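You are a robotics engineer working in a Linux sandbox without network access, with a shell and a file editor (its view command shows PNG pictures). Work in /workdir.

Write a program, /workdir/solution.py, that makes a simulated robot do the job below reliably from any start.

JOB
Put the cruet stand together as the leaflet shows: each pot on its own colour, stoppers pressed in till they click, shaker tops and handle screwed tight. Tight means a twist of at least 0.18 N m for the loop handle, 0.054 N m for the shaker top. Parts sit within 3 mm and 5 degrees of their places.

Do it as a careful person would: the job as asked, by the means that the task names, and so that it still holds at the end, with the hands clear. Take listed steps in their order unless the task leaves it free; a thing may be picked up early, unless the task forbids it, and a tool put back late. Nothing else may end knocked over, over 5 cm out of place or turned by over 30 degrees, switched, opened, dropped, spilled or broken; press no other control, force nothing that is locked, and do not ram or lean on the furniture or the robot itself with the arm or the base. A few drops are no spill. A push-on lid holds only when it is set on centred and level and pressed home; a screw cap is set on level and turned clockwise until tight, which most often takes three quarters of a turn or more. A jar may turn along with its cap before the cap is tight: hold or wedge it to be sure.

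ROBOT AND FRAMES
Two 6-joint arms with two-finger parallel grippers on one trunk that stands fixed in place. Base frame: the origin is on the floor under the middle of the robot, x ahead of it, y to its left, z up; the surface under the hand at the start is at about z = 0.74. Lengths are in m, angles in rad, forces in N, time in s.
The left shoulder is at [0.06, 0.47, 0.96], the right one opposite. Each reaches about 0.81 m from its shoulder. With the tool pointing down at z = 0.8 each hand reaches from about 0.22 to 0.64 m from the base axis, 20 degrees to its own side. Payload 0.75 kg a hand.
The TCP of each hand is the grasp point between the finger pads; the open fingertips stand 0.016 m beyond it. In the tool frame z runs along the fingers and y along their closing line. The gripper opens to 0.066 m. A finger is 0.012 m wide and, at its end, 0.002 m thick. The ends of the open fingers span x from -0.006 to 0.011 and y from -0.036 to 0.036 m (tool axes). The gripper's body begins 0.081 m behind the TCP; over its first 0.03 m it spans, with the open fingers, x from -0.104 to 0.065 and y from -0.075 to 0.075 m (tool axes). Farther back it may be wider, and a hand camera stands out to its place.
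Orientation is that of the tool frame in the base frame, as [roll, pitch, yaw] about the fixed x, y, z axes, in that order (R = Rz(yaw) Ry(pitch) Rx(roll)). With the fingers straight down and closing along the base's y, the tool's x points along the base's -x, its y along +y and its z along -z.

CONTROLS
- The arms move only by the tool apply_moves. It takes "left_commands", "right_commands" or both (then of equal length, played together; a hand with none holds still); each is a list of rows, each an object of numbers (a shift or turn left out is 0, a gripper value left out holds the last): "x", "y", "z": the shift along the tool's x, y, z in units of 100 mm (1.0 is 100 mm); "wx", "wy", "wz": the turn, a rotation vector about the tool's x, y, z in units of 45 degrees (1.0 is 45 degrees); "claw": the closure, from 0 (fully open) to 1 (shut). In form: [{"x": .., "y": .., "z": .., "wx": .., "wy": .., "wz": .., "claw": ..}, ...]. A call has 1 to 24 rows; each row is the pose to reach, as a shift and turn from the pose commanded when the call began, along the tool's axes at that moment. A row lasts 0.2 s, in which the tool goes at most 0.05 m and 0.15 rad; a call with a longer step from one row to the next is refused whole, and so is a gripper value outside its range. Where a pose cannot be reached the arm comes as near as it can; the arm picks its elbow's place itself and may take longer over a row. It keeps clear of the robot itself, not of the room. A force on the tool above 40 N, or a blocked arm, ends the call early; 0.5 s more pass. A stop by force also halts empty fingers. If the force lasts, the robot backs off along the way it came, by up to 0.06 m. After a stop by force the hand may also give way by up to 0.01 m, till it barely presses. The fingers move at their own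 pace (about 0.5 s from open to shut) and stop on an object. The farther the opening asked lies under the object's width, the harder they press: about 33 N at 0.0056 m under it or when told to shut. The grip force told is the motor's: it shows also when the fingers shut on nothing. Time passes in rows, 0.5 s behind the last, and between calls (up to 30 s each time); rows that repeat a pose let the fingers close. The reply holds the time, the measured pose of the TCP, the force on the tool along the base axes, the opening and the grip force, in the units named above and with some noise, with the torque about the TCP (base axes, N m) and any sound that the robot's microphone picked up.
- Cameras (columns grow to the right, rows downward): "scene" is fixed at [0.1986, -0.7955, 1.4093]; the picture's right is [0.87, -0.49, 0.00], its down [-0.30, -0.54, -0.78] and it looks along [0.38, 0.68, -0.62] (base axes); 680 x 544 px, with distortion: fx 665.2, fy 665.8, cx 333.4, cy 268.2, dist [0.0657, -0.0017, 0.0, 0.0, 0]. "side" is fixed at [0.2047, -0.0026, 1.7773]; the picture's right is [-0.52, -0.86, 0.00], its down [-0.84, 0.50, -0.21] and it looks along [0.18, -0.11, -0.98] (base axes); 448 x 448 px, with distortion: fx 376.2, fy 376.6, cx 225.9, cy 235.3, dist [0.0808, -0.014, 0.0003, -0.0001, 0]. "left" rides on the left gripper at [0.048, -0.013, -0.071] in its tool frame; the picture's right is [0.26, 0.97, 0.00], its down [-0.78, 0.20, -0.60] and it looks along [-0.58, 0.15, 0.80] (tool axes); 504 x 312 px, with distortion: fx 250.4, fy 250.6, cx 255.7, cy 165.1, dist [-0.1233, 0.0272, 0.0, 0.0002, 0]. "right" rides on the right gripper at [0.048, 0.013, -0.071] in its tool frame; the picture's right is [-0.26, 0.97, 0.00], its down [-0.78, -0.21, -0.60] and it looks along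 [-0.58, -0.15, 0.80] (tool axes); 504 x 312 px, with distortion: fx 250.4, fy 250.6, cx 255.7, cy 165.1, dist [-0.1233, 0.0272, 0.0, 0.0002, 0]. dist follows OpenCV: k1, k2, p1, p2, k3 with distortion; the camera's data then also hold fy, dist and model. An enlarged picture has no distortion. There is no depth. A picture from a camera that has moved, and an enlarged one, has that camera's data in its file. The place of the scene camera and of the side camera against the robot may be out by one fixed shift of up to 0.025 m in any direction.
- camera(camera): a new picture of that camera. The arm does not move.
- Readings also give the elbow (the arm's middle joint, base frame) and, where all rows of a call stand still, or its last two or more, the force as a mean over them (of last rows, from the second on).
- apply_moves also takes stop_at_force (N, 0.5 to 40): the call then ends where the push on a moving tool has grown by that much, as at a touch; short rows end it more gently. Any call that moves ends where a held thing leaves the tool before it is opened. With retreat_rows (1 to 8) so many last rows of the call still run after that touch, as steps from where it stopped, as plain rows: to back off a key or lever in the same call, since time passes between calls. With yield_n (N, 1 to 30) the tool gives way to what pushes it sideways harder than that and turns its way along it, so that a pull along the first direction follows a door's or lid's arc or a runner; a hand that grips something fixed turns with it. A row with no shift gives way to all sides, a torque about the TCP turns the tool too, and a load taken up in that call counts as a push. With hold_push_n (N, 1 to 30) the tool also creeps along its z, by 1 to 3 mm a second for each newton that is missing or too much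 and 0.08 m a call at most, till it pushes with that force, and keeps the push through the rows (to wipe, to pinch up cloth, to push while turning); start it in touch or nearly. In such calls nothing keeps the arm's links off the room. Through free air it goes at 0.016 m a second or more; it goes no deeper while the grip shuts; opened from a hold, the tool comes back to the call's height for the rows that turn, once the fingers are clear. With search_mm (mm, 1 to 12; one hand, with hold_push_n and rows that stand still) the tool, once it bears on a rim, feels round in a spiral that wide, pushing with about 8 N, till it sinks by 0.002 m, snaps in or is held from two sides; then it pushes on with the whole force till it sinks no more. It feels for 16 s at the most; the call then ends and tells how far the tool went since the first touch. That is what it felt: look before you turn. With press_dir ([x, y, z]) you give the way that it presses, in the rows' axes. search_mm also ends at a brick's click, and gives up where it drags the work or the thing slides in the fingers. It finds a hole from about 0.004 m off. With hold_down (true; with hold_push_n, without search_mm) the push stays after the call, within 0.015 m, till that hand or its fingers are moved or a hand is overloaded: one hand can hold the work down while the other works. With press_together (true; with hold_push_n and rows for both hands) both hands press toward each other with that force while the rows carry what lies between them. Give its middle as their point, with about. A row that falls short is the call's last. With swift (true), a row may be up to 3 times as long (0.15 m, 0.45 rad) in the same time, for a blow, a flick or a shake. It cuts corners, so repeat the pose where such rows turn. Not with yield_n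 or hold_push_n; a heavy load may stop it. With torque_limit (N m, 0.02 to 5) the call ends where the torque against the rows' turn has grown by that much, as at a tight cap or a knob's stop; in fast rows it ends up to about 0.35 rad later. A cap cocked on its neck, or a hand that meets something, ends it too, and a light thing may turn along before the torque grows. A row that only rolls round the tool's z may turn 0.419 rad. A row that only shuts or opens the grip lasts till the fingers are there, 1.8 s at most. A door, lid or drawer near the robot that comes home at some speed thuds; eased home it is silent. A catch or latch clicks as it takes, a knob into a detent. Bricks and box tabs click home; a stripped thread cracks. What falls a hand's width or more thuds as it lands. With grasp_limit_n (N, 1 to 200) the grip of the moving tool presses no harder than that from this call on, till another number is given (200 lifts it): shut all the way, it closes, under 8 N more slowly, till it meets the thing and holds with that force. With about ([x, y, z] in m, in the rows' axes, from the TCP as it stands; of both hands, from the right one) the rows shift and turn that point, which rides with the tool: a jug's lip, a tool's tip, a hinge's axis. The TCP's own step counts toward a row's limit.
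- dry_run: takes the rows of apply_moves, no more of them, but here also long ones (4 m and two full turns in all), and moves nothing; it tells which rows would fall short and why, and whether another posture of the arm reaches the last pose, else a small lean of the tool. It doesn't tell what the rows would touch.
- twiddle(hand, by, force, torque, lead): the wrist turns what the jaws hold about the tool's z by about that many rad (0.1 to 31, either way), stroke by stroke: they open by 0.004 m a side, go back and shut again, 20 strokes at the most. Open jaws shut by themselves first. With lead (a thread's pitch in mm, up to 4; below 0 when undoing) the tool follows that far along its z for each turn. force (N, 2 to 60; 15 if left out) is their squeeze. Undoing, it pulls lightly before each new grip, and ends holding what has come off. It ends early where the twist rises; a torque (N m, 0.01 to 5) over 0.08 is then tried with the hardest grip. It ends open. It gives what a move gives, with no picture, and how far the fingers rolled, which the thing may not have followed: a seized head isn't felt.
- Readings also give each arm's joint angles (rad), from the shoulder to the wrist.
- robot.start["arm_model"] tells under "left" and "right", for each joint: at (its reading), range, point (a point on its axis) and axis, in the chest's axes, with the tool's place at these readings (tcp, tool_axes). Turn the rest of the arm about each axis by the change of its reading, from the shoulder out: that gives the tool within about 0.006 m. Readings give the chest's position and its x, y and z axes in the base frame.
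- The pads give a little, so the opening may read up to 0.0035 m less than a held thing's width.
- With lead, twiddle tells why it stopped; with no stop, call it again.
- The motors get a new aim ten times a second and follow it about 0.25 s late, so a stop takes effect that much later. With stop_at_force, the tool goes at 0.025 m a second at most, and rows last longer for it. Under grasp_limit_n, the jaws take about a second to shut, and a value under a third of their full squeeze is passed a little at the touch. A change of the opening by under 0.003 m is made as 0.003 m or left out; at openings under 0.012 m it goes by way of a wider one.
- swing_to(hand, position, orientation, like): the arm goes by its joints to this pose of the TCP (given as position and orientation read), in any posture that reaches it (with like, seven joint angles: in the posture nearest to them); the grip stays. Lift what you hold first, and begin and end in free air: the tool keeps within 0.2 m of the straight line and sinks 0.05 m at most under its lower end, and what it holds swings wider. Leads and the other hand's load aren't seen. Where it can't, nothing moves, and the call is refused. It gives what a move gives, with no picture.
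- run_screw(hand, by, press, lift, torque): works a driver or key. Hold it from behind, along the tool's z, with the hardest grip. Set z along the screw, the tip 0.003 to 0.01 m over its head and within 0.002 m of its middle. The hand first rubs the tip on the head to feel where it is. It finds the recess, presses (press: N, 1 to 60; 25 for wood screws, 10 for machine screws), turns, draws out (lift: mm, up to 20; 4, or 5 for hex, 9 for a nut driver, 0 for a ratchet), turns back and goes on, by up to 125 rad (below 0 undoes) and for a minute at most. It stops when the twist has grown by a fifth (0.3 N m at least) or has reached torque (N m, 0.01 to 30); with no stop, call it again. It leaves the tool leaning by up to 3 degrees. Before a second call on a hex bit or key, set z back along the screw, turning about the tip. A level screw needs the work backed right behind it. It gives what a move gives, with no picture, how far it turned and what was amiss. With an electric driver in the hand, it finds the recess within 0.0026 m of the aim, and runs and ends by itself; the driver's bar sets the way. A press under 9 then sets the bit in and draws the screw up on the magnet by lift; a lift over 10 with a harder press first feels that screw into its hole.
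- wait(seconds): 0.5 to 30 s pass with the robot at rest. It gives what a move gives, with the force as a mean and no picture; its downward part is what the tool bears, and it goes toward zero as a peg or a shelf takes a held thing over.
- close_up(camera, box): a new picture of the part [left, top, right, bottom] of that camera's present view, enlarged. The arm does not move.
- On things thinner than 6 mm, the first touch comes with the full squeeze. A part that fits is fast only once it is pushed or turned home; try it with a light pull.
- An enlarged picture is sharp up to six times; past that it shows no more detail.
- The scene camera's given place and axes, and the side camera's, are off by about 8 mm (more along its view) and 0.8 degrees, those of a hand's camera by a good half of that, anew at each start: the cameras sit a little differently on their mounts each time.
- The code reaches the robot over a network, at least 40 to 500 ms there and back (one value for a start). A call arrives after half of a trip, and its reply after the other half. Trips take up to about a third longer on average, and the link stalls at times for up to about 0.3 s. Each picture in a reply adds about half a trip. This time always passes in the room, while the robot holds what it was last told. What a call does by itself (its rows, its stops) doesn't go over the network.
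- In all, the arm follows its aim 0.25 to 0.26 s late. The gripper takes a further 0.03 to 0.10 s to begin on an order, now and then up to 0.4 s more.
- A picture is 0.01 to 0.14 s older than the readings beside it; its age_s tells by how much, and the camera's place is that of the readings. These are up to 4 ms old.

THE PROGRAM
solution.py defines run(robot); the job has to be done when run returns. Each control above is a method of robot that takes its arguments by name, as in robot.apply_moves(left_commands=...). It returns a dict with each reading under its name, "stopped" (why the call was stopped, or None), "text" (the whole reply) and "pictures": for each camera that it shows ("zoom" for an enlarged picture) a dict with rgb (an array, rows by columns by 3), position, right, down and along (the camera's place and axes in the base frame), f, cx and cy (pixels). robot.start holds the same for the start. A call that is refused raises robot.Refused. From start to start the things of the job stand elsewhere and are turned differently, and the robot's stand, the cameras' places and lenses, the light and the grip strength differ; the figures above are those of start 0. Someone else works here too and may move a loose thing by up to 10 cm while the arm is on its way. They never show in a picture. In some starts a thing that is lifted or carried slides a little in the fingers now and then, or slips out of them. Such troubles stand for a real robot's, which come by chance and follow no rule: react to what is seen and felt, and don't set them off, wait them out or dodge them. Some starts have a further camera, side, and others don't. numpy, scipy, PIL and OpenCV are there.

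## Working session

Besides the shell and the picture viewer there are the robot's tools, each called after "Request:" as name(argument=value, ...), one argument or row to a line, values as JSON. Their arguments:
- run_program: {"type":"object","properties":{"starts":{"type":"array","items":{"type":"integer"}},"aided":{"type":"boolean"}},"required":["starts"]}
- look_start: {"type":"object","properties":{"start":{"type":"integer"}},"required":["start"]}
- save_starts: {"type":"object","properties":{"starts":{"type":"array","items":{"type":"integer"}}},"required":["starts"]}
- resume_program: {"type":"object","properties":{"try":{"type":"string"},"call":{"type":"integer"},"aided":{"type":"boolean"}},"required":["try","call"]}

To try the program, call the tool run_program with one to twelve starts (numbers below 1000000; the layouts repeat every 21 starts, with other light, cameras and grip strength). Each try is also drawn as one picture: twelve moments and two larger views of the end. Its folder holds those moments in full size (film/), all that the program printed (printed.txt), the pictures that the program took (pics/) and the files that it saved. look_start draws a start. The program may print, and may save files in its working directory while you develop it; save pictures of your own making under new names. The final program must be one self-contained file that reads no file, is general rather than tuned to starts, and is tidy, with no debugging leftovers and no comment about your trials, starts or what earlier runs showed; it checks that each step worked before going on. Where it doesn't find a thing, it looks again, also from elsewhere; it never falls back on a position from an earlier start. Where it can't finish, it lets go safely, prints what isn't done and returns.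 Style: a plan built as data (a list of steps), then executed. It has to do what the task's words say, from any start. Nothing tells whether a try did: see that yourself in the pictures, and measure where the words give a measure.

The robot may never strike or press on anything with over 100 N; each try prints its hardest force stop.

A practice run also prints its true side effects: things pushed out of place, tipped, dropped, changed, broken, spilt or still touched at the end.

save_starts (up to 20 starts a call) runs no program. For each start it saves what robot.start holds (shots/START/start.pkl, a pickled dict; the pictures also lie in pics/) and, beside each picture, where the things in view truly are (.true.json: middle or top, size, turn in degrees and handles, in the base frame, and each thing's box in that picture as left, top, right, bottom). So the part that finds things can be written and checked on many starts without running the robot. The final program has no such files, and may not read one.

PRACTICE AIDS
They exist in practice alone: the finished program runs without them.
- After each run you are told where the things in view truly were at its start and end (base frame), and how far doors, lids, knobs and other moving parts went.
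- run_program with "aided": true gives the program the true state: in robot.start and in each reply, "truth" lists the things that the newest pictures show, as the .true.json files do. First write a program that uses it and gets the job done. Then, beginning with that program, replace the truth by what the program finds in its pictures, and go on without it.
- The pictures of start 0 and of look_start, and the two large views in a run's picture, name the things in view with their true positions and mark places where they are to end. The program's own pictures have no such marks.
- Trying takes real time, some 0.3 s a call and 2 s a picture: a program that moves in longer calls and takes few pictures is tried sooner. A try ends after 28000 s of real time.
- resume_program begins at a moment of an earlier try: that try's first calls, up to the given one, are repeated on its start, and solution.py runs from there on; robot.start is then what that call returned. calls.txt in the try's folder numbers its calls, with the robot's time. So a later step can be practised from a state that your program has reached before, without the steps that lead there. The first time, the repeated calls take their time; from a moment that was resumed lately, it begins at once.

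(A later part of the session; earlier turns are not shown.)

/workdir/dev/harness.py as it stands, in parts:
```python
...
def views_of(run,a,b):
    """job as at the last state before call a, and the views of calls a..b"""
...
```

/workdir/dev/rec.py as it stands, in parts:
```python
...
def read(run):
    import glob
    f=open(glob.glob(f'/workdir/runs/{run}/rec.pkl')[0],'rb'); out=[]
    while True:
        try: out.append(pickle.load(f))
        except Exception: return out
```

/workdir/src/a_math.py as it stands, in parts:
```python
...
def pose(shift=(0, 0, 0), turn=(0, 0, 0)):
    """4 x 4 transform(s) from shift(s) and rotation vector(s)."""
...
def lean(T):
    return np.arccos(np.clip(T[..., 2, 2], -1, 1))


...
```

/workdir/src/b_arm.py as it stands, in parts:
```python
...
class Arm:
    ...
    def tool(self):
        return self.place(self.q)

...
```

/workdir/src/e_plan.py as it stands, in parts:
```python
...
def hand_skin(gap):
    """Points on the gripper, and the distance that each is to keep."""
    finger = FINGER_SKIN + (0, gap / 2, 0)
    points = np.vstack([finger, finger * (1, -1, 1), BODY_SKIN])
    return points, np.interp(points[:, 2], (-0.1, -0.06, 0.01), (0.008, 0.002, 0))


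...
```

```bash
cd /workdir && cat src/d_view.py; cat dev/harness.py
```

```text
from c_shape import *


# -------------------------------------------------------------------- vision

class View:
    """A hand camera's picture, with the joint readings and finger gap it was taken at."""

    def __init__(self, picture, arm, reading=None):
        self.arm, self.gap = arm, arm.gap + 1.5 * MM * bool(arm.load)
        self.rgb = picture['rgb']
        self.number = getattr(arm.robot, 'n', 0)  # dev
        self.size = np.array(self.rgb.shape[1::-1])
        self.focal = np.array([picture['f'], picture.get('fy', picture['f'])])
        self.centre = np.array([picture['cx'], picture['cy']])
        self.bend = np.array(picture.get('dist', (0, 0))[:2])
        told = camera_frame(picture) @ np.linalg.inv(arm.told_mount)
        self.reading = refine(SHOULDER[arm.side], arm.reading, told) if reading is None else reading
        self.refresh()

    def refresh(self):
        self.tool = self.arm.place(self.reading + self.arm.offset)
        self.frame = self.tool @ self.arm.mount
        self.eye = self.frame[:3, 3]
        self.veil = self.finger_depths()
        return self

    def finger_depths(self):
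        """For each 4 x 4 block of pixels, how far off the finger is that shows there; infinite where none does."""
        flat = straight = (np.dstack(np.meshgrid(*(np.arange(2, n + 3, 4) for n in self.size))) - self.centre) / self.focal
        for _ in range(4):
            r2 = (straight ** 2).sum(-1, keepdims=True)
            straight = flat / (1 + self.bend[0] * r2 + self.bend[1] * r2 ** 2)
        mount, depths = self.arm.mount, np.full(flat.shape[:2], np.inf)
        rays = unit(np.dstack([straight, np.ones(depths.shape)])).reshape(-1, 3) @ mount[:3, :3].T
        for mirror in ((1, 1, 1), (1, -1, 1)):
            for faces in FINGER_FACES:
                ahead = 0.3 * MM - faces @ np.append((mount[:3, 3] - self.arm.pads) * mirror - self.gap / 2 * EY, 1)
                pace = (faces[:, :3] * mirror / ahead[:, None]).astype(np.float32) @ rays.T.astype(np.float32)
                enter, leave = pace[ahead < 0].min(0, initial=9e9), pace[ahead > 0].max(0, initial=0)
                depths = np.minimum(depths, np.where(enter > leave, 1 / np.maximum(enter, 1e-9), np.inf).reshape(depths.shape))
        return ndimage.minimum_filter(depths, 3)

    def project(self, points):
        q = (points - self.eye) @ self.frame[:3, :3]
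        flat = q[..., :2] / np.maximum(q[..., 2:], 0.2 * np.abs(q[..., :2]).sum(-1, keepdims=True) + 1e-6)
        r2 = np.minimum((flat ** 2).sum(-1, keepdims=True), 2)
        return flat * (1 + self.bend[0] * r2 + self.bend[1] * r2 ** 2) * self.focal + self.centre

    def pixel(self, point):
        """The length that a pixel spans at this point."""
        return max((point - self.eye) @ self.frame[:3, 2], 0.02) / self.focal[0]

    def clear(self, uv, border=3, depth=np.inf):
        """Which pixels lie in the picture, with no finger nearer than depth."""
        cell = np.clip(uv, 0, self.size - 1).astype(int) // 4
        inside = ((uv >= border) & (uv < self.size - 1 - border)).all(-1)
        return inside & (self.veil[cell[..., 1], cell[..., 0]] >= depth)

    def shows(self, points):
        return self.clear(self.project(points), depth=np.linalg.norm(points - self.eye, axis=-1))

    @functools.lru_cache(40)
    def tones(self, shiny):
        """The picture with colour stressed over brightness; for polished metal, hardly anything but colour."""
        if shiny:
            mix = np.array([(-260, 350, -90), (-50, -50, 100), (3, 3, 3)], np.float32)
            return cv2.transform(np.log(cv2.GaussianBlur(self.rgb.astype(np.float32), (0, 0), 0.6) + 20), mix)
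        return cv2.transform(self.rgb.astype(np.float32), 2 * np.eye(3) - 1.4 / 3)

    def tints(self):
        """A blurred picture of red over green, blue over green, and brightness, as logarithms."""
        soft = np.log(cv2.GaussianBlur(self.rgb.astype(np.float32), (0, 0), self.focal[0] / 160) + 12)
        red, green, blue = cv2.split(soft)
        return np.dstack([red - green, blue - green, green - np.median(green[::4, ::4][np.isinf(self.veil[:len(green[::4]), :len(green[0, ::4])])])])

    def merit(self, points):
        """How well the points are seen: best from near by and from above, and not at all behind a finger."""
        rays = points - self.eye
        return self.clear(self.project(points), 5) * (rays[..., 2] / (rays ** 2).sum(-1)) ** 2 * self.focal[0] / 5e3

    def unhidden(self, points, others):
        free = np.ones(len(points), bool)
        for shape, T in others:
            rays, middle = unit(points - self.eye), carry(T, shape.middle[None])[0] - self.eye
            near = np.flatnonzero(free & (middle @ middle - (rays @ middle) ** 2 < shape.radius ** 2))
            if len(near):
                back = np.linalg.inv(T)
                free[near] = ~shape.hides(carry(back, self.eye[None])[0], carry(back, points[near]))
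        return free

    def outline(self, shape, T, others=()):
        points, tangents = shape.outline((self.eye - T[:3, 3]) @ T[:3, :3], T[2, :3])
        free = self.unhidden(carry(T, points), others)
        return points[free], tangents[free]

    def trace(self, T, points, tangents):
        """Pixels and edge normals of an outline."""
        uv = self.project(carry(T, points))
        return uv, unit(self.project(carry(T, points + 0.1 * MM * tangents)) - uv)[:, ::-1] * (1, -1)

    def motion(self, T, points):
        """How the points' pixels move with the six freedoms of T."""
        moved = carry(T @ nudge(np.eye(6) * 1e-5), points)
        return np.moveaxis(self.project(moved) - self.project(carry(T, points)), 0, -1) / 1e-5


def sample(image, uv):
    return cv2.remap(image, uv.astype(np.float32), None, cv2.INTER_LINEAR, borderMode=cv2.BORDER_REPLICATE)


def edge_field(image):
    """Each pixel's edge direction as a doubled angle, of length near 1 on a clear edge."""
    smooth = cv2.GaussianBlur(image.astype(np.float32), (0, 0), 0.8)
    gx, gy = cv2.Sobel(smooth, -1, 1, 0, scale=1 / 8), cv2.Sobel(smooth, -1, 0, 1, scale=1 / 8)
    xx, yy, xy = (cv2.transform(a * b, np.ones((1, 3))) for a, b in ((gx, gx), (gy, gy), (gx, gy)))
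    return np.dstack([xx - yy, 2 * xy]) / (xx + yy + 40)[..., None]


def slide(view, shape, poses, doubt, reach, others=()):
    """Shift each pose's outline over the picture by up to reach; returns (score, pose), best first."""
    nearest, traces = np.linalg.norm(carry(poses[0], shape.skin) - view.eye, axis=1).min(), []
    for T in poses:
        points, tangents = view.outline(shape, T, others)
        use = view.shows(carry(T, points)) if nearest < 0.11 else np.ones(len(points), bool)
        if use.sum() >= 12:
            traces.append((T, points[use].mean(0), len(points), *view.trace(T, points[use], tangents[use])))
    if not traces:
        return []
    pixel = view.pixel(carry(traces[0][0], traces[0][1][None])[0])
    scale = min(1, pixel / max(0.5 * MM, min(shape.radius, nearest / 2) / 60))
    shift, every = int(reach / pixel * scale) + 1, np.vstack([trace[3] for trace in traces])
    low, high = np.clip([every.min(0), every.max(0)], -0.3 * view.size, 1.3 * view.size)
    size = ((high - low) * scale).astype(int) + 2
    grid = np.dstack(np.meshgrid(*(np.arange(-shift, n + shift) / scale for n in size))) + low
    patch = sample(cv2.GaussianBlur(view.tones(shape.shiny), (0, 0), 0.45 / scale), grid)
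    clear = view.clear(grid, depth=nearest).astype(np.float32)
    field = cv2.GaussianBlur(edge_field(patch) * clear[..., None], (0, 0), 0.8)
    found = []
    for T, anchor, whole, uv, normal in traces:
        col, row = np.clip(np.round((uv - low) * scale).astype(int), 0, size - 1).T
        stencil, angle = np.zeros((*size[::-1], 3), np.float32), 2 * heading(normal)
        np.add.at(stencil, (row, col), np.stack([np.cos(angle), np.sin(angle), 1 + 0 * angle], 1))
        shown = cv2.matchTemplate(clear, stencil[..., 2].copy(), cv2.TM_CCORR)
        score = cv2.matchTemplate(field, stencil[..., :2].copy(), cv2.TM_CCORR) / (0.7 * shown + 0.3 * whole)
        _, best, _, where = cv2.minMaxLoc(score)
        point, lever = carry(T, anchor[None]), T[:3, :3] @ np.hstack([np.eye(3), np.cross(np.eye(3), anchor).T])
        J = (view.project(point + 1e-5 * np.eye(3)) - view.project(point)).T / 1e-5
        play = lever @ doubt @ lever.T
        lift = play @ J.T @ np.linalg.inv(J @ play @ J.T + 1e-3 * np.eye(2))
        want = view.project(point)[0] + (np.array(where) - shift) / scale
        for _ in range(3):
            T = pose(lift @ (want - view.project(carry(T, anchor[None]))[0])) @ T
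        found.append((best, T))
    return sorted(found, key=lambda entry: -entry[0])


def nearest_edges(image, uv, normal, reach, blur):
    """Distance along each normal to the most likely edge, and how clear that edge is (0 to 1)."""
    pace = blur / 2
    t = np.arange(-int(reach / pace) - 6, int(reach / pace) + 7) * pace
    tangent = normal[:, ::-1] * (1, -1)
    across = uv[:, None] + normal[:, None] * t[:, None]
    left, middle, right = (sample(image, across + tangent[:, None] * k * blur) for k in (-1.5, 0, 1.5))
    slope = ndimage.gaussian_filter1d((left + middle + right) / 3, 1.6, axis=1, order=1) * 2
    askew = np.linalg.norm(ndimage.gaussian_filter1d(right - left, 1.6, axis=1), axis=2) / 3
    strength = np.linalg.norm(slope, axis=2)
    inner = strength[:, 1:-1]
    peak = (inner > strength[:, :-2]) & (inner >= strength[:, 2:]) & (np.abs(t[1:-1]) <= reach)
    clarity = inner ** 2 / (inner ** 2 + 2 * askew[:, 1:-1] ** 2 + 12)
    merit = peak * clarity * inner ** 0.4 * np.exp(-(t[1:-1] / reach) ** 2)
    rows, best = np.arange(len(uv)), merit.argmax(1)
    a, b, c = (strength[rows, best + k] for k in range(3))
    offset = t[best + 1] + pace * np.clip(0.5 * (a - c) / np.minimum(a - 2 * b + c, -1e-6), -0.5, 0.5)
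    return offset, (peak * clarity)[rows, best]


class Fit:
    """A shape's pose drawn onto the edges of a picture, held near a prior with the given covariance."""

    def __init__(self, view, shape, T, doubt, others=(), prior=None, reach=2.5 * MM):
        prior, image, firmness = T if prior is None else prior, view.tones(shape.shiny), np.linalg.inv(doubt)
        pixel = view.pixel(carry(T, shape.middle[None])[0])
        blur, finest = max(1, 0.22 * MM / pixel), max(2.2, 0.55 * MM / pixel)
        self.view, self.pose, self.support, self.share = view, T, 0, 0
        self.weight, self.pull = np.zeros((6, 6)), np.zeros(6)
        for turn, span in enumerate(np.geomspace(max(reach / pixel, finest), finest, 6)):
            if turn % 3 == 0:
                points, tangents = view.outline(shape, T)
                free = view.unhidden(carry(T, points), others)
            uv, normal = view.trace(T, points, tangents)
            use = free & view.shows(carry(T, points))
            if use.sum() < 12:
                return
            offset, clarity = nearest_edges(image, uv[use], normal[use], span, blur)
            J = np.einsum('nij,ni->nj', view.motion(T, points[use]), normal[use])
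            noise = (span / 3) ** 2 * max(1, use.sum() / 40)
            change, drift = np.zeros(6), gap_between(prior, T)
            for _ in range(4):
                weight = clarity / (1 + ((offset - J @ change) / (0.45 * span)) ** 2) ** 2 / noise
                normal_matrix, pull = J.T * weight @ J, J.T * weight @ offset
                change = np.linalg.solve(normal_matrix + firmness, pull - firmness @ drift)
            T = T @ nudge(change)
        self.pose, self.weight, self.pull = T, normal_matrix, pull - normal_matrix @ change
        self.share = use.mean()
        self.support = np.mean(clarity * np.exp(-((offset - J @ change) / (0.7 * finest)) ** 2))
        self.detail = points[use], uv[use], normal[use], offset - J @ change, weight * noise, J


def triangulate(views, shape, T, doubt, others, reaches=(4 * MM, 2 * MM)):
    """The pose that suits several pictures at once, and how well their edges support it."""
    prior = T
    for reach in reaches:
        firmness = np.linalg.inv(doubt)
        pull = firmness @ gap_between(T, prior)
        for fit in [Fit(view, shape, T, doubt, others, prior, reach) for view in views]:
            soften = np.linalg.inv(np.eye(6) + fit.weight * np.repeat([0.6 * MM, 0.4 * DEG], 3) ** 2)
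            firmness = firmness + soften @ fit.weight
            pull = pull + soften @ (fit.weight @ gap_between(T, fit.pose) + fit.pull)
        T = T @ nudge(np.linalg.solve(firmness, pull))
    checks = [Fit(view, shape, T, np.diag(np.repeat([0.5 * MM, 0.3 * DEG], 3) ** 2), others, None, MM) for view in views]
    shown = sum(fit.share for fit in checks)
    return T, sum(fit.support * fit.share for fit in checks) / (shown + 0.2)


TINTS = {'green': (-0.32, -0.36, -0.25), 'brown': (0.31, -0.22, -0.6), 'red': (0.8, -0.1, -0.75),
         'yellow': (0.2, -0.78, -0.15), 'blue': (-0.13, 0.44, -0.9), 'white': (0.02, -0.05, 0.1),
         'black': (0.01, -0.05, -0.9), 'metal': (0.01, -0.06, 0), 'wood': (0.28, -0.42, -0.1)}


def tinted(views, points, colour):
    """How well the pictures agree (0 to 1) that these points lie in something of this colour."""
    usual = np.array(TINTS[colour])
    firmness = np.linalg.inv(np.diag([0.07, 0.08, 0.3]) ** 2 + np.outer(usual, usual) * 0.3 ** 2)
    total, weight = 0, 0.02
    for view in views:
        off = sample(view.tints, view.project(points).reshape(1, -1, 2)).reshape(points.shape) - usual
        merit = view.merit(points)
        total, weight = total + merit * np.exp(-(off @ firmness * off).sum(-1) / 8), weight + merit
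    return total / weight


class Atlas:
    """Pictures laid together onto level planes, where the edges that truly lie at that height add up."""

    def __init__(self, views, cell=2 * MM):
        self.views, self.cell, self.layers = views, cell, {}
        coarse = [np.arange(low, high, 8 * cell) for low, high in ((0.17, 0.84), (-0.66, 0.72))]
        self.grid = np.stack(np.meshgrid(*coarse, TABLE, indexing='ij'), -1)[:, :, 0]
        self.corner = self.grid[0, 0] - (3.5 * cell, 3.5 * cell, 0)

    def layer(self, height):
        if height not in self.layers:
            total = np.zeros((8 * self.grid.shape[0], 8 * self.grid.shape[1], 3), np.float32)
            for view in self.views:
                points = self.grid + height * EZ
                merit = view.merit(points).astype(np.float32)
                if merit.max() > 0.03:
                    part = ndimage.find_objects(ndimage.binary_dilation(merit > 0.03).astype(int))[0]
                    uv, merit = (cv2.resize(a[part], None, fx=8, fy=8) for a in (view.project(points), merit))
                    blur = 0.4 * self.cell / view.pixel(points[part].mean((0, 1)))
                    field = edge_field(sample(cv2.GaussianBlur(view.tones(False), (0, 0), blur), uv))
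                    weight = (merit * view.clear(uv, 4))[..., None]
                    total[tuple(slice(8 * s.start, 8 * s.stop) for s in part)] += np.dstack([field * weight, weight])
            self.layers[height] = cv2.GaussianBlur(total[..., :2] / (total[..., 2:] + 0.15), (0, 0), 0.7)
        return self.layers[height]

    def peaks(self, shape, poses, count):
        """Shift each pose over the table; returns the best scores and poses, one for each place."""
        size, best, which = int(shape.radius / self.cell) + 2, -1, 0
        for index, T in enumerate(poses):
            points, tangents = shape.outline((10 * EZ - T[:3, 3]) @ T[:3, :3], T[2, :3])
            points, angle = carry(T, points), -2 * heading(tangents @ T[:3, :3].T)
            cells, score = np.round(points[:, :2] / self.cell).astype(int) + size, 0
            steps = np.round(4 * np.log(points[:, 2].clip(6 * MM) + 0.012))
            for step in np.unique(steps):
                own, stencil = steps == step, np.zeros((2 * size + 1, 2 * size + 1, 2), np.float32)
                np.add.at(stencil, tuple(cells[own].T), np.stack([np.cos(angle[own]), np.sin(angle[own])], 1))
                if own.mean() > 0.08:
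                    field = self.layer(round(points[own, 2].mean() / 0.004) * 0.004)
                    field = cv2.copyMakeBorder(field, *[size] * 4, cv2.BORDER_CONSTANT)
                    score = score + cv2.matchTemplate(field, stencil, cv2.TM_CCORR) / len(points)
            best, which = np.maximum(best, score), np.where(score > best, index, which)
        cells = np.argwhere(best == cv2.dilate(best, np.ones((9, 9))))
        cells = cells[np.argsort(-best[tuple(cells.T)])[:count]]
        shifts = self.corner + np.pad(cells * self.cell, ((0, 0), (0, 1)))
        return best[tuple(cells.T)], pose(shifts) @ np.array(poses)[which[tuple(cells.T)]]


# --------------------------------------------------------------- calibration

class Spot:
    """Where a thing lies, for as long as it is not moved."""

    def __init__(self, T, spread):
        self.pose, self.prior, self.spread = T, T, np.array(spread, float)
        self.doubt = np.diag(self.spread ** 2)


class Rig:
    """Joint offsets, camera mounts and all spots, solved together from every fit so far."""

    def __init__(self, arms):
        self.arms, self.sights = arms, []
        # Errors that turn the hand leave the TCP nearly in place, so some of them go together.
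        ties = np.eye(15)
        ties[0, 3], ties[6, [1, 2, 4]], ties[7, 3], ties[8, [1, 2]] = 0.315, (-0.18, -0.35, -0.2), 0.04, -0.26
        spread = np.r_[np.array([0.15, 0.3, 0.4, 3.5, 2.5, 3.5]) * DEG, np.array([1.3, 1.7, 1.4, 4, 4, 7]) * MM,
                       [0.35 * DEG] * 3]
        self.prior = np.kron(np.eye(2), ties.T / spread ** 2 @ ties)
        self.doubt = np.linalg.inv(self.prior)

    def add(self, spot, fit):
        view = fit.view
        floor = np.repeat([0.15 * MM + 0.0006 * np.linalg.norm(fit.pose[:3, 3] - view.eye), 0.15 * DEG], 3)
        soften = np.linalg.inv(np.eye(6) + fit.weight * floor ** 2)
        weight = soften @ fit.weight
        shift = np.linalg.solve(fit.weight + np.diag(np.repeat([0.02, 0.3], 3) ** -2.), fit.pull)
        self.sights.append((spot, view.arm.side, view.reading, np.linalg.inv(view.frame) @ fit.pose, weight, shift))

    def solve(self, rounds=2):
        spots = list({id(sight[0]): sight[0] for sight in self.sights}.values())
        index = np.array([spots.index(sight[0]) for sight in self.sights])
        sides, readings, seen, weights, shifts = (np.array([sight[k] for sight in self.sights]) for k in range(1, 6))
        poses, priors = np.array([s.pose for s in spots]), np.array([s.prior for s in spots])
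        firmness = np.array([s.spread for s in spots]) ** -2.
        for _ in range(rounds):
            J, miss = np.zeros((len(index), 6, 30)), np.zeros((len(index), 6))
            for k, arm in enumerate(self.arms):
                own = np.flatnonzero(sides == arm.side)
                if len(own):
                    tool, axes, points = forward(arm.shoulder, readings[own] + arm.offset)
                    camera, T = tool @ arm.mount, poses[index[own]]
                    lens = np.swapaxes(camera[:, :3, :3], 1, 2)
                    turn = np.concatenate([axes, 0 * lens, 0 * lens, lens], 1)
                    pivot = np.concatenate([points, np.repeat(camera[:, None, :3, 3], 9, 1)], 1)
                    move = np.cross(turn, T[:, None, :3, 3] - pivot)
                    move[:, 6:9], move[:, 9:12] = np.eye(3), lens
                    twist = np.concatenate([move @ T[:, :3, :3], turn @ T[:, :3, :3]], 2)
                    J[own, :, 15 * k:15 * k + 15] = -np.swapaxes(twist, 1, 2)
                    miss[own] = gap_between(camera @ seen[own], T) - shifts[own]
            errors, drift = np.concatenate([arm.errors for arm in self.arms]), gap_between(priors, poses)
            trust = np.ones(len(index))
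            for _ in range(5):
                W = weights * trust[:, None, None]
                WJ, Wm = W @ J, np.einsum('nij,nj->ni', W, miss)
                own, link, pull = firmness[:, :, None] * np.eye(6), np.zeros((len(spots), 6, 30)), firmness * drift
                for total, terms in ((own, W), (link, WJ), (pull, Wm)):
                    np.add.at(total, index, terms)
                own = np.linalg.inv(own)
                through = (own @ link).reshape(-1, 30)
                self.doubt = np.linalg.inv(J.reshape(-1, 30).T @ WJ.reshape(-1, 30) + self.prior
                                           - link.reshape(-1, 30).T @ through)
                change = -self.doubt @ (J.reshape(-1, 30).T @ Wm.ravel() + self.prior @ errors
                                        - through.T @ pull.ravel())
                moves = -np.einsum('nij,nj->ni', own, pull + link @ change)
                left = miss + J @ change + moves[index]
                self.misfit = np.einsum('ni,nij,nj->n', left, weights, left)
                trust = 1 / (1 + self.misfit / 10)
            poses = poses @ nudge(moves)
            for arm, part in zip(self.arms, change.reshape(2, -1)):
                arm.errors += part
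        for spot, T, doubt in zip(spots, poses, own):
            spot.pose, spot.doubt = T, doubt
"""dev wrapper of the job: logging, recording, checkpoints"""
import sys,os; sys.path[:0]=['/workdir/src','/workdir/dev']
from h_job import *; from rec import Rec
import pickle,time,traceback
np.set_printoptions(precision=2,suppress=True,linewidth=260)
START=int(os.getcwd().split('start')[-1].split('_')[0]) if 'start' in os.getcwd() else -1
REC=[]; _f=[]
def _log(*a):
    _f or _f.append(open('log.txt','a')); print('[%d %.0f]'%(REC[0].n,REC[0].clock),*a,file=_f[0],flush=True)
def _strip(b,r):
    b.robot=r
    for a in b.arms: a.robot=r
    for t in b.things.values(): t.shape=SHAPES[t.kind] if r else None
def checkpoint(b):
    r=b.robot; _strip(b,None)
    try: pickle.dump(b,open(f'state_{r.n}.pkl','wb'))
    finally: _strip(b,r)
def restore(run,n,robot=None):
    import glob
    b=pickle.load(open(glob.glob(f'/workdir/runs/{run}/state_{n}.pkl')[0],'rb')); _strip(b,robot or type('R',(),dict(Refused=KeyError,n=0,note=lambda *a,**k:0))); return b
Job.checkpoint=checkpoint
def main(robot,resume=None,plan=PLAN,before=None):
    r=Rec(robot); REC[:]=[r]; LOG[:]=[_log]; t0=time.time()
    if resume: r.n=resume[1]; log('RESUME',r.n); job=restore(f'{resume[0]}_start{START}',resume[1],r)
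    else: job=Job(r)
    try:
        before and before(job)
        left,trouble=job.carry_out(plan); job.withdraw()
        print('LEFT %s because %s'%(left[0],trouble) if left else 'DONE','calls',r.n,'clock %.0f real %.0f cpu %.0f rss %d'%(r.clock,time.time()-t0,time.process_time(),__import__('resource').getrusage(0).ru_maxrss/1024))
    except Exception:
        log(traceback.format_exc()); print(traceback.format_exc()[-500:])
    for l in open('log.txt'):
        if 'TROUBLE' in l: print(l.strip()[:130])
def views_of(run,a,b):
    """job as at the last state before call a, and the views of calls a..b"""
    import glob,rec
    n=max(k for k in (int(f.split('_')[-1][:-4]) for f in glob.glob(f'/workdir/runs/{run}/state_*.pkl')) if k<=a)
    j=restore(run,n); out=[]; txt=open(f'/workdir/runs/{run}/log.txt').read(); i=int(txt.split('RESUME ')[1].split()[0]) if 'RESUME' in txt else 0
    j.__dict__.setdefault('shunned',[])
    for arm in j.arms: arm.__dict__.setdefault('biases',[])
    for name,k,r in rec.read(run):
        if name in('note','start') or 'refused' in r: continue
        i+=1
        if i>b: break
        if 'left_position' in r:
            for arm in j.arms: arm.read(r)
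        if i>=a and name in('camera','close_up'):
            j.robot.n=i; out.append(View(list(rec.unpack(r)['pictures'].values())[0],j.arms[k['camera']=='right']))
    return j,out
```

```bash
cd /workdir && tail -20 runs/026_start66/log.txt | cut -c1-220; ls runs/026_start66 | head -50; cat dev/rec.py; cat dev/fits.py
```

```text
[270 430] measure lid sup 0.89 share 1.00  [ 0.95 -0.09  0.36] [-0.53  0.07  0.14]
[270 430] drag cost 0.3
[275 442] measure base sup 0.75 share 0.61  [0.18 0.72 0.48] [-0.01 -0.14  0.18]
[277 444] review
[281 448] take base left miss [ 0.36 -0.23  1.58] gap 7.5 of 24 at [ 1.63 -0.17  7.47] tilt 20 q [ -37.   52.   62.  -19.   54. -118.] [-1.8  3.   3.9]
[282 453]   drag [-41.18 -33.49   5.46] [ 2.6 12.6  0.1] 7.7
[298 485] base 0.34 0.24 0.07 0.07 0.07 0.07 0.07 0.06
[298 485] find_base 0.6378928927667953 [ 0.42 -0.01  0.74] -34.00655625108129
[298 485] berth [ 0.42 -0.01  0.74] [ 0.37 -0.03  0.74] cost 1.5 ['first top']
[298 485] plan first top direct inf pick 0.1 put 0.0
[298 485]   staged 3.8 [0.44 0.21 0.74]
[302 494] measure first top sup 0.72 share 1.00  [0.12 1.02 0.17] [0.16 0.09 0.22]
[304 496] review
[308 500] take first top left miss [0.   0.34 1.27] gap 35.0 of 52 at [0.71 0.24 7.13] tilt 0 q [-62.  42.  85.   1.  52.  -2.] [-0.4  0.3  4.1]
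[309 502] TROUBLE Trouble('the first top cannot be set down the way it is held')
[311 504] TROUBLE Trouble('there is no place to put the first top down')
[313 505] TROUBLE Trouble('there is no place to put the first top down')
[315 507] TROUBLE Trouble('there is no place to put the first top down')
[317 509] TROUBLE Trouble('there is no place to put the first top down')
[319 511] TROUBLE Trouble('there is no place to put the first top down')
calls.txt
film
film.png
log.txt
pics
printed.txt
rec.pkl
solution.py
state_205.pkl
"""recording proxy + log reader"""
import pickle, time, numpy as np, cv2
def _pack(r):
    r=dict(r)
    if r.get('pictures'):
        r['pictures']={k:dict(p,rgb=cv2.imencode('.png',p['rgb'],[cv2.IMWRITE_PNG_COMPRESSION,1])[1].tobytes()) for k,p in r['pictures'].items()}
    return r
def unpack(r):
    r=dict(r)
    if r.get('pictures'):
        r['pictures']={k:dict(p,rgb=cv2.imdecode(np.frombuffer(p['rgb'],np.uint8),1)) for k,p in r['pictures'].items()}
    return r
class Rec:
    def __init__(s,robot):
        s._r=robot; s.start=robot.start; s.Refused=robot.Refused; s._f=open('rec.pkl','wb'); s.n=0; s.truth=robot.start.get('truth'); s.clock=0
        pickle.dump(('start',{},_pack(robot.start)),s._f)
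    def note(s,tag,**k): pickle.dump(('note',dict(k,tag=tag),{}),s._f); s._f.flush()
    def __getattr__(s,name):
        def f(**k):
            try: r=getattr(s._r,name)(**k)
            except s.Refused as e:
                pickle.dump((name,k,{'refused':str(e)}),s._f); s._f.flush(); raise
            s.n+=1; s.clock=r.get('clock',s.clock); s.truth=r.get('truth',s.truth)
            pickle.dump((name,k,_pack(r)),s._f); s._f.flush(); return r
        return f
def read(run):
    import glob
    f=open(glob.glob(f'/workdir/runs/{run}/rec.pkl')[0],'rb'); out=[]
    while True:
        try: out.append(pickle.load(f))
        except Exception: return out
"""fits.py run sel... : montage of logged fits; sel = name part, or call range a:b"""
from dv import *; from f_bench import KIT
KINDS={n:k for n,k,c in KIT}
def fits(run):
    L=rec.read(run); out=[]; pics={}; n=0
    for l in L:
        if l[0]=='note':
            if l[1]['tag']=='fit': out.append(l[1])
        elif l[0]!='start' and 'refused' not in l[2]:
            n+=1
            if l[2].get('pictures') and l[0] in('close_up','camera'): pics[n]=l[2]
    n0=0
    if out and out[0]['pic'] not in pics:
        import glob; n0=int(open(glob.glob(f'/workdir/runs/{run}/log.txt')[0]).read().split('RESUME ')[1].split()[0])
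    return [(f,pics[f['pic']-n0]) for f in out]
def view_of(n,pic):
    p=list(rec.unpack(pic)['pictures'].values())[0]; a=Arm.__new__(Arm); a.robot=a.load=None; a.biases=[]; a.side=n['side']; a.errors=n['errors']; a.reading=n['q']; a.gap=n['gap']; a.told_mount=n['told']
    return View(p,a,n['q'])
def select(F,sel):
    idx=[]
    for s in sel:
        if s[0].isdigit():
            a,b=(s.split(':')*2)[:2]; idx+=[i for i,(n,p) in enumerate(F) if int(a)<=n['pic']<=int(b)]
        else: idx+=[i for i,(n,p) in enumerate(F) if s in n['name']]
    return idx
if __name__=='__main__':
    ims=[];lab=[]; F=None
    for arg in sys.argv[1:]:
        if re:=__import__('re').match(r'\d{3}_',arg): run=arg; F=fits(run); continue
        for i in select(F,[arg]):
            n,pic=F[i]; v=view_of(n,pic); sh=SHAPES[KINDS[n['name']]]; sh=sh.polished() if n.get('shiny') else sh
            ims.append(draw(v,[(sh,n['pose'])],1,[(SHAPES[k],T) for k,T in n['others']])); lab.append('%s %d %s'%(run[9:],n['pic'],n['name']))
    ims=ims[:16]; mont(ims,2 if len(ims)<5 else 3 if len(ims)<10 else 4,'tmp/m.png',lab,scale=1 if len(ims)<10 else .78)
```

```bash
cd /workdir && cat > tmp/t1.py <<'EOF'
import sys; sys.path[:0]=['/workdir/src','/workdir/dev']
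from harness import *
import rec
j,v=views_of('026_start66',300,309)
arm=j.arms[0]
print(arm.tool[:3,3], arm.gap)
t=j.things['first top']
print(t.pose[:3,3])
N=[l[1] for l in rec.read('026_start66') if l[0]=='note' and l[1]['name']=='first top']
print([n['pose'][:3,3] for n in N])
g=GRASPS['top']
for way in range(len(g.widths)):
    if g.usable[way].any(): print(way, np.degrees(np.pi-lean(g.tools[way,0])), g.tools[way,0][:3,3]*1e3, g.usable[way].sum())
skin,keep=hand_skin(0.042)
print(skin[:,2].max(), keep[skin[:,2].argmax()])
EOF
OMP_NUM_THREADS=1 python3 tmp/t1.py; grep -n "first top\|second top" runs/026_start47/log.txt | tail -20 | cut -c1-220
```

```text
[0.29 0.05 0.78] 0.035
[0.29 0.05 0.74]
[array([0.29, 0.05, 0.74])]
0 170.0 [0.38 0.   0.43] 36
1 170.0 [ 0.99  0.   -3.02] 36
2 160.0 [1.95 0.   0.63] 36
3 160.0 [ 3.15  0.   -2.66] 36
4 150.00000000000003 [3.46 0.   1.11] 36
5 150.00000000000003 [ 5.21  0.   -1.93] 36
6 139.99999999999997 [4.87 0.   1.83] 36
7 139.99999999999997 [ 7.12  0.   -0.85] 36
8 130.0 [6.12 0.   2.8 ] 36
9 130.0 [8.8  0.   0.55] 36
10 119.99999999999997 [7.19 0.   3.96] 36
11 119.99999999999997 [10.23  0.    2.21] 36
12 109.99999999999996 [8.05 0.   5.29] 36
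13 109.99999999999996 [11.34  0.    4.1 ] 36
14 99.99999999999997 [8.65 0.   6.76] 36
15 99.99999999999997 [12.1   0.    6.15] 36
16 89.99999999999999 [9.  0.  8.3] 36
17 89.99999999999999 [12.5  0.   8.3] 36
18 80.0 [9.07 0.   9.88] 36
19 80.0 [12.52  0.   10.49] 36
20 70.00000000000001 [ 8.87  0.   11.45] 36
21 70.00000000000001 [12.16  0.   12.65] 36
22 59.999999999999986 [ 8.39  0.   12.96] 36
23 59.999999999999986 [11.43  0.   14.71] 36
24 49.99999999999997 [ 7.67  0.   14.37] 36
25 49.99999999999997 [10.35  0.   16.62] 36
26 39.99999999999998 [ 6.7   0.   15.62] 36
27 39.99999999999998 [ 8.95  0.   18.3 ] 36
28 29.999999999999993 [ 5.54  0.   16.69] 36
29 29.999999999999993 [ 7.29  0.   19.73] 36
30 19.99999999999998 [ 4.21  0.   17.55] 36
31 19.99999999999998 [ 5.4   0.   20.84] 36
32 9.999999999999963 [ 2.74  0.   18.15] 36
33 9.999999999999963 [ 3.35  0.   21.6 ] 36
34 0.0 [ 1.2  0.  18.5] 36
35 0.0 [ 1.2  0.  22. ] 36
36 9.999999999999886 [-0.38  0.   18.57] 36
37 9.999999999999886 [-0.99  0.   22.02] 36
38 20.00000000000003 [-1.95  0.   18.37] 36
39 20.00000000000003 [-3.15  0.   21.66] 36
40 29.999999999999993 [-3.46  0.   17.89] 36
41 29.999999999999993 [-5.21  0.   20.93] 36
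42 40.00000000000001 [-4.87  0.   17.17] 36
43 40.00000000000001 [-7.12  0.   19.85] 36
44 49.99999999999999 [-6.12  0.   16.2 ] 36
45 49.99999999999999 [-8.8   0.   18.45] 36
46 59.999999999999986 [-7.19  0.   15.04] 36
47 59.999999999999986 [-10.23   0.    16.79] 36
48 70.0 [-8.05  0.   13.71] 36
49 70.0 [-11.34   0.    14.9 ] 36
50 80.0 [-8.65  0.   12.24] 36
51 80.0 [-12.1    0.    12.85] 36
52 90.00000000000001 [-9.   0.  10.7] 36
53 90.00000000000001 [-12.5   0.   10.7] 36
54 100.0 [-9.07  0.    9.12] 36
55 100.0 [-12.52   0.     8.51] 36
56 110.0 [-8.87  0.    7.55] 36
57 110.0 [-12.16   0.     6.35] 36
58 119.99999999999999 [-8.39  0.    6.04] 36
59 119.99999999999999 [-11.43   0.     4.29] 36
60 130.0 [-7.67  0.    4.63] 36
61 130.0 [-10.35   0.     2.38] 36
62 139.99999999999997 [-6.7   0.    3.38] 36
63 139.99999999999997 [-8.95  0.    0.7 ] 36
64 150.00000000000003 [-5.54  0.    2.31] 36
65 150.00000000000003 [-7.29  0.   -0.73] 36
66 160.0 [-4.21  0.    1.45] 36
67 160.0 [-5.4   0.   -1.84] 36
68 170.0 [-2.74  0.    0.85] 36
69 170.0 [-3.35  0.   -2.6 ] 36
70 180.0 [-1.2  0.   0.5] 36
71 180.0 [-1.2  0.  -3. ] 36
0.016 0.0
367:[1148 1676] TROUBLE Lost('the first top is not where it was expected')
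370:[1170 1716] inspect first top 0.15  [-0.42 -1.1   0.27] [-0.31  0.05  0.11]
374:[1202 1756] inspect first top 0.22  [-0.91 -0.22  4.35] [0.46 0.37 0.67]
375:[1202 1756] TROUBLE Lost('the first top is not where it was expected')
378:[1226 1807] inspect first top 0.26  [-1.   -0.86  0.06] [-0.29  0.04  1.95]
382:[1259 1854] inspect first top 0.22  [-0.86 -0.85  5.4 ] [ 1.23 -0.14 -1.35]
383:[1259 1854] TROUBLE Lost('the first top is not where it was expected')
386:[1281 1894] inspect first top 0.29 P [-3.29  1.03  0.14] [-1.02  1.48  0.15]
390:[1316 1943] inspect first top 0.44  [-2.56  0.65  0.18] [ 1.67 -1.52  9.57]
391:[1316 1943] == fit second top
392:[1316 1943] plan second top direct 0.3 pick 0.1 put 0.2
394:[1322 1958] measure second top sup 0.69 share 1.00  [0.13 0.18 1.16] [-0.07  0.14 -0.23]
396:[1329 1965] take second top right miss [-0.56  0.2   0.08] gap 35.0 of 52 at [1.07 0.21 8.24] tilt 0 q [ 51.  33. 105.   0.  42.  -8.] [-1.3 -1.   2.4]
397:[1333 1969] in_hand second top sup 0.68 share 0.91 [0.17 0.28 2.28] [-0.1  -0.09  0.19]
402:[1339 1975] TROUBLE Trouble('there is no place to put the second top down')
403:[1343 1979] TROUBLE Trouble('there is no place to put the second top down')
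404:[1347 1982] TROUBLE Trouble('there is no place to put the second top down')
405:[1351 1986] TROUBLE Trouble('there is no place to put the second top down')
406:[1355 1989] TROUBLE Trouble('there is no place to put the second top down')
407:[1359 1993] TROUBLE Trouble('there is no place to put the second top down')
```

```bash
cd /workdir && sed -n 1,40p runs/026_start47/log.txt | cut -c1-250; sed -n 290,402p runs/026_start47/log.txt | cut -c1-200; OMP_NUM_THREADS=1 python3 dev/fits.py 026_start47 869:1000 1335
```

```text
[58 61] base 0.37 0.36 0.25 0.11 0.1 0.1 0.09 0.09
[62 71] base 0.23 0.05 0.04 0.04 0.03 0.03 0.03 0.03
[85 116] base 0.39 0.09 0.07 0.07 0.07 0.06 0.06 0.05
[104 150] calibrate [0.7  0.72 0.7  0.72 0.74 0.72 0.69 0.73 0.68 0.75 0.72 0.73] [ 0.76  2.85  0.76  2.59  3.71  8.1   4.15  1.16  1.71  2.58 11.44  2.4 ] [0.49 0.03 0.74] [-0.37  0.08 -0.09  1.18  0.44  0.85  1.58 -1.07 -0.38  1.05  0.41 -5.01  0.0
[104 150]   found rest 0.79 [350.07 219.43 759.79] 0
[104 150]   found gallery 0.59 [586.28 258.97 750.5 ] 0
[104 150]   found sauce cruet 0.50 [ 647.98 -190.49  794.72] 0
[104 150]   found oil cruet 0.42 [ 641.33 -109.06  795.55] 0
[104 150]   found vinegar cruet 0.41 [ 564.92 -141.83  794.78] 1
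[104 150]   found crock 0.71 [ 509.46 -245.67  766.85] 0
[104 150]   found lid 0.63 [ 406.95 -270.58  754.61] 0
[104 150]   found pepper shaker 0.62 [ 407.5  -203.59  770.9 ] 1
[104 150]   found salt shaker 0.51 [642.63  84.3  770.95] 0
[104 150]   found first top 0.51 [ 317.41 -284.34  750.99] 0
[104 150]   found second top 0.51 [ 300.73 -121.34  750.25] 1
[104 150]   found liner 0.50 [ 466.31 -157.64  766.78] 0
[104 150]   found collar 0.48 [305.26  83.91 755.29] 0
[104 150]   found handle 0.43 [350.46  39.81 748.37] 93
[104 150]   found oil stopper 0.54 [452.84 311.5  750.42] 93
[104 150]   found vinegar stopper 0.54 [433.3  248.35 750.49] 93
[104 150]   found sauce stopper 0.51 [ 310.9  -201.88  751.26] 91
[104 150] search 0 missing [] doubtful [('oil cruet', np.float64(0.42), True), ('vinegar cruet', np.float64(0.41), True), ('handle', np.float64(0.43), True)]
[128 235]   found vinegar cruet 0.54 [ 565.1  -142.37  794.86] 0
[128 235]   found oil cruet 0.51 [ 642.15 -108.08  794.39] 0
[128 235]   found handle 0.36 [351.65  40.62 748.14] 93
[128 235] search 1 missing [] doubtful [('handle', np.float64(0.36), False)]
[139 261]   found handle 0.36 [351.65  40.62 748.14] 93
[139 261] search 2 missing [] doubtful [('handle', np.float64(0.36), False)]
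[139 261] == station base
[139 261] berth [0.49 0.03 0.74] [ 0.38 -0.04  0.74] cost 3.7 ['second top', 'handle']
[139 261] plan second top direct inf pick 0.1 put 0.0
[139 261]   staged 3.8 [ 0.32 -0.15  0.74]
[144 282]     far 0.65 after 0.65
[144 282] measure second top sup 0.65 share 1.00  [-0.31  0.08  1.1 ] [-0.08  0.02 -0.16]
[146 284] review pepper shaker 0.69/0.5 handle 0.60/0.7
[150 289] take second top right miss [ 1.    0.63 -0.28] gap 34.3 of 52 at [-1.46 -0.94  8.27] tilt 0 q [ 56.  34. 103.  -0.  44.  -5.] [-1.  -1.2  2.6]
[154 293] in_hand second top sup 0.72 share 0.90 [ 0.26 -0.26  2.23] [-0.31  0.13  0.04]
[154 293]     slid sup 0.72 share 0.90 [ 0.26 -0.26  2.23] [-0.31  0.13  0.04]
[162 302]     far 0.71 after 0.71
[162 302] measure second top sup 0.71 share 1.00  [ 0.13 -0.71  1.37] [-0.81  0.62 -0.06]
[782 1128]     push 3 [-0.3  -0.13  2.92] [0.  0.1 5.4]
[782 1128]   at [-1.12  2.47 -0.08] [0.  0.1 5.4]
[788 1134] probe [-1.1  -1.91  0.  ] from [-1.33 -1.35  1.74]
[790 1136]     push 3 [0.7  0.74 3.25] [-0.4  1.8  6.9]
[790 1136]   at [-0.65 -0.57  0.25] [-0.4  1.8  6.9]
[795 1140] in_hand first top sup 0.70 share 0.94 [-0.46 -0.1   0.19] [ 2.63 -3.3   0.32]
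[795 1140]     slid sup 0.75 share 0.94 [-0.99 -0.15  0.81] [ 4.14 -5.13 -0.16]
[797 1142] measure salt shaker sup 0.75 share 0.31  [ 0.37  0.79 -0.05] [0.71 0.76 0.14]
[803 1149] probe [0. 0. 0.] from [-0.69  0.58  3.23]
[805 1151]     push 3 [0.32 0.49 3.22] [0.6 0.8 6.9]
[805 1151]   at [-0.36  1.06  0.23] [0.6 0.8 6.9]
[812 1157] probe [1.1  1.91 0.  ] from [0.68 2.06 0.54]
[814 1159]     push 3 [0.53 0.63 3.35] [-0.4 -0.8  3.6]
[814 1159]   at [1.23 2.71 0.34] [-0.4 -0.8  3.6]
[821 1165] probe [-2.2  0.   0. ] from [-2.34 -0.05  2.53]
[823 1167]     push 3 [0.03 2.05 3.1 ] [0.4 0.6 5.9]
[823 1167]   at [-2.24  2.09  0.14] [0.4 0.6 5.9]
[829 1173] probe [ 1.1  -1.91  0.  ] from [ 0.76 -1.34  4.42]
[831 1175]     push 3 [0.23 0.49 3.41] [0.9 1.1 8.3]
[831 1175]   at [ 1.11 -0.83  0.44] [0.9 1.1 8.3]
[836 1179] in_hand first top sup 0.69 share 0.93 [-0.74 -0.14  0.49] [ 2.88 -3.38 -0.01]
[836 1179]     slid sup 0.72 share 0.94 [-1.   -0.14  0.76] [ 3.47 -4.29 -0.01]
[838 1182]     far 0.00 after 0.00
[838 1182] measure salt shaker sup 0.00 share 0.00  [0. 0. 0.] [0. 0. 0.]
[842 1186] probe [0. 0. 0.] from [ 0.39 -0.09  4.98]
[844 1188]     push 3 [0.42 1.63 3.66] [-0.1  1.7  6.6]
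[844 1188]   at [0.87 1.61 0.7 ] [-0.1  1.7  6.6]
[850 1194] probe [3.5 0.  0. ] from [ 4.32 -0.54  1.4 ]
[852 1196]     push 3 [0.72 0.6  2.94] [1.  1.1 8. ]
[852 1196]   at [ 5.09  0.13 -0.07] [1.  1.1 8. ]
[860 1203] probe [-1.75  3.03  0.  ] from [-1.54  3.25  2.48]
[862 1205]     push 3 [ 0.68 -0.27  2.06] [0.7 1.3 6.1]
[862 1205]   at [-0.81  2.98 -0.96] [0.7 1.3 6.1]
[863 1206]   down [-0.6   3.17  1.91] [-0.6 -0.2  6.5]
[869 1211]     far 0.38 after 0.38
[869 1211] measure first top sup 0.38 share 1.00  [0.5  1.06 2.07] [ 2.03  0.78 -0.06]
[877 1241] inspect first top 0.37  [2.21 1.54 0.26] [-0.28  0.39 -2.94]
[877 1241] sits first top [2.21 1.54 0.26] 0.5
[877 1241] == screw first top
[877 1241] sweep right [ 58.26  48.1   59.5    0.    72.4  -11.74] 88.25708667973686
[891 1263] stroke gap 36.0 push 8.0 [-1.9   0.26 -1.78] [-1.1  2.  12.9]
[898 1271]    idle 0.03 [-0.   -0.01  0.05 -0.01 -0.01  0.04  0.01] [-3.13 -1.79 -7.35] [-1.   1.3  8.5] gap 34.7
[905 1279] stroke gap 34.7 push 14.1 [-4.8   1.29 -1.74] [-4.1 -1.7 16.2]
[912 1288]    idle 0.03 [ 0.03 -0.    0.03  0.04 -0.   -0.    0.07] [-3.02 -0.93 -4.58] [-1.6 -0.9 12. ] gap 34.3
[921 1298] stroke gap 34.7 push 8.0 [-4.45  0.49 -1.71] [ 1.1  4.5 12. ]
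[928 1307]    idle 0.03 [0.02 0.02 0.02 0.02 0.01 0.02 0.05] [-3.4  -2.25 -3.75] [ 0.3  0.4 11.4] gap 34.3
[935 1315] stroke gap 34.7 push 10.3 [-3.34  0.93 -3.17] [ 0.1  3.6 15.7]
[942 1324]    idle 0.03 [ 0.04  0.01  0.03  0.01  0.03 -0.01 -0.  ] [-2.98 -0.39 -5.08] [-1.5 -1.5 13. ] gap 34.3
[949 1332] stroke gap 34.3 push 13.3 [-3.81  1.66 -0.64] [-1.1  4.2 16.4]
[956 1341]    idle 0.03 [-0.01  0.01  0.01 -0.03 -0.    0.01  0.06] [-2.31 -1.59 -2.47] [-2.1 -1.2 16.6] gap 34.3
[962 1348] stroke gap 34.3 push 8.0 [-3.66  0.51 -0.57] [-2.2  0.  12.8]
[967 1354]    idle 0.03 [0.01 0.04 0.1  0.18 0.22] [-5.14  0.18 -1.57] [-0.9 -0.1 11.9] gap 34.3
[976 1368] inspect first top 0.16  [-0.62  0.43 -0.22] [0.48 0.04 0.46]
[976 1368] TROUBLE Lost('the first top is not where it was expected')
[991 1394] base 0.11 0.07 0.06 0.05 0.05 0.05 0.04 0.03
[991 1394] find_base 0.5351296262918757 [ 0.39 -0.04  0.74] 18.221687087575273
[999 1418] inspect first top 0.17  [-0.62 -1.68 -0.14] [0.06 0.36 0.23]
[999 1418] sweep right [ 58.04  48.4   58.93   0.    72.67 -11.96] 93.04244299286916
[1017 1445] stroke gap 34.7 push 11.5 [-2.27  0.16  0.92] [-0.2  4.5 13.4]
[1024 1454]    idle 0.04 [0.01 0.12 0.12 0.06 0.32 0.1  0.3 ] [-0.44 -2.76 -2.21] [-2.2 -1.9 10.2] gap 35.0
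[1036 1480] inspect first top 0.17  [-0.43 -1.39 -0.22] [-0.35 -0.12 -0.11]
[1036 1480] TROUBLE Lost('the first top is not where it was expected')
[1051 1505] base 0.1 0.07 0.05 0.05 0.05 0.05 0.05 0.04
[1051 1505] find_base 0.545605196838187 [ 0.39 -0.04  0.74] 18.248685673619605
[1058 1522] inspect first top 0.22  [-1.42 -0.62 -0.6 ] [-0.27  1.7  -1.87]
[1058 1522] sweep right [ 58.06  48.39  58.95   0.    72.66 -11.94] 93.06140373406156
[1075 1548] stroke gap 35.7 push 11.8 [-3.03  1.8  -1.2 ] [-0.6  3.4 15.3]
[1082 1557]    idle 0.04 [0.01 0.17 0.11 0.13 0.02 0.22 0.37] [-3.4  -3.25 -7.53] [-1.7 -0.2 11.6] gap 35.0
[1092 1576] inspect first top 0.21  [-2.26  0.43  5.9 ] [-0.36 -0.64 -3.16]
[1092 1576] TROUBLE Lost('the first top is not where it was expected')
[1108 1606] base 0.1 0.07 0.07 0.07 0.06 0.05 0.05 0.05
[1108 1606] find_base 0.5535920595571844 [ 0.39 -0.04  0.74] 17.45383122042938
[1116 1630] inspect first top 0.15  [-1.54 -0.68  0.53] [0.36 0.28 0.89]
[1116 1630] sweep right [ 57.97  48.55  58.64   0.    72.81 -12.03] 92.96944577360952
[1132 1655] stroke gap 34.7 push 12.9 [-5.59  0.81 -2.05] [-4.5  1.  15.4]
[1139 1663]    idle 0.03 [0.17 0.22 0.22 0.15 0.28 0.22 0.27] [-4.44 -1.47 -3.15] [-4.3 -1.5 18.6] gap 34.7
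[1148 1676] inspect first top 0.24  [-0.76 -2.56  0.53] [-0.8  -0.05  0.31]
[1148 1676] TROUBLE Lost('the first top is not where it was expected')
[1163 1699] base 0.11 0.08 0.06 0.05 0.05 0.05 0.04 0.04
[1163 1699] find_base 0.5163428733228081 [ 0.39 -0.04  0.74] 17.167474115705392
[1170 1716] inspect first top 0.15  [-0.42 -1.1   0.27] [-0.31  0.05  0.11]
[1170 1716] sweep right [ 57.98  48.65  58.44   0.    72.91 -12.02] 92.98358764415833
[1186 1735] stroke gap 34.7 push 8.0 [-3.76  1.77 -0.39] [-1.9  3.9 12.3]
[1193 1744]    idle 0.06 [0.14 0.09 0.18 0.11 0.1  0.18 0.19] [-2.74 -3.06 -0.89] [-4.  -2.9 12.1] gap 34.3
[1202 1756] inspect first top 0.22  [-0.91 -0.22  4.35] [0.46 0.37 0.67]
[1202 1756] TROUBLE Lost('the first top is not where it was expected')
[1218 1786] base 0.1 0.07 0.05 0.05 0.04 0.04 0.04 0.04
[1218 1786] find_base 0.5109155424807864 [ 0.39 -0.04  0.74] 18.944132438601827
[1226 1807] inspect first top 0.26  [-1.   -0.86  0.06] [-0.29  0.04  1.95]
[1226 1807] sweep right [ 58.11  48.49  58.76   0.    72.75 -11.89] 88.10770542768653
[1243 1833] stroke gap 34.7 push 8.0 [-4.3   1.86 -1.28] [-0.9  4.6 13.6]
[1250 1842]    idle 0.06 [0.09 0.1  0.12 0.2  0.12 0.27 0.17] [-4.51 -0.9  -2.26] [-1.1  2.6 11.6] gap 34.3
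[1259 1854] inspect first top 0.22  [-0.86 -0.85  5.4 ] [ 1.23 -0.14 -1.35]
[1259 1854] TROUBLE Lost('the first top is not where it was expected')
[1274 1877] base 0.09 0.06 0.05 0.04 0.04 0.04 0.04 0.04
[1274 1877] find_base 0.49419647580800136 [ 0.39 -0.04  0.74] 20.02308714218492
[1281 1894] inspect first top 0.29 P [-3.29  1.03  0.14] [-1.02  1.48  0.15]
[1281 1894] sweep right [ 58.08  47.77  60.14   0.    72.09 -11.92] 88.0804371165148
[1298 1914] stroke gap 34.7 push 14.5 [-4.19  0.57  0.77] [-5.5 -0.3 15.3]
[1305 1922]    idle 0.06 [0.17 0.2  0.11 0.11 0.13 0.15 0.13] [-4.49 -0.28 -1.85] [-3.9 -1.  13.1] gap 34.3
[1316 1943] inspect first top 0.44  [-2.56  0.65  0.18] [ 1.67 -1.52  9.57]
[1316 1943] == fit second top
[1316 1943] plan second top direct 0.3 pick 0.1 put 0.2
[1322 1958]     far 0.69 after 0.69
[1322 1958] measure second top sup 0.69 share 1.00  [0.13 0.18 1.16] [-0.07  0.14 -0.23]
[1324 1959] review base 0.59/0.2
[1329 1965] take second top right miss [-0.56  0.2   0.08] gap 35.0 of 52 at [1.07 0.21 8.24] tilt 0 q [ 51.  33. 105.   0.  42.  -8.] [-1.3 -1.   2.4]
[1333 1969] in_hand second top sup 0.68 share 0.91 [0.17 0.28 2.28] [-0.1  -0.09  0.19]
[1333 1969]     slid sup 0.68 share 0.91 [0.13 0.24 2.29] [-0.49 -0.07  0.24]
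[1335 1971]     far 0.42 after 0.42
[1335 1971] measure pepper shaker sup 0.42 share 0.63  [-5.51  0.78  0.01] [ 0.26 -0.15 -0.  ]
[1335 1971] TROUBLE Lost('the pepper shaker is not where it was expected')
[1339 1975] TROUBLE Trouble('there is no place to put the second top down')
```

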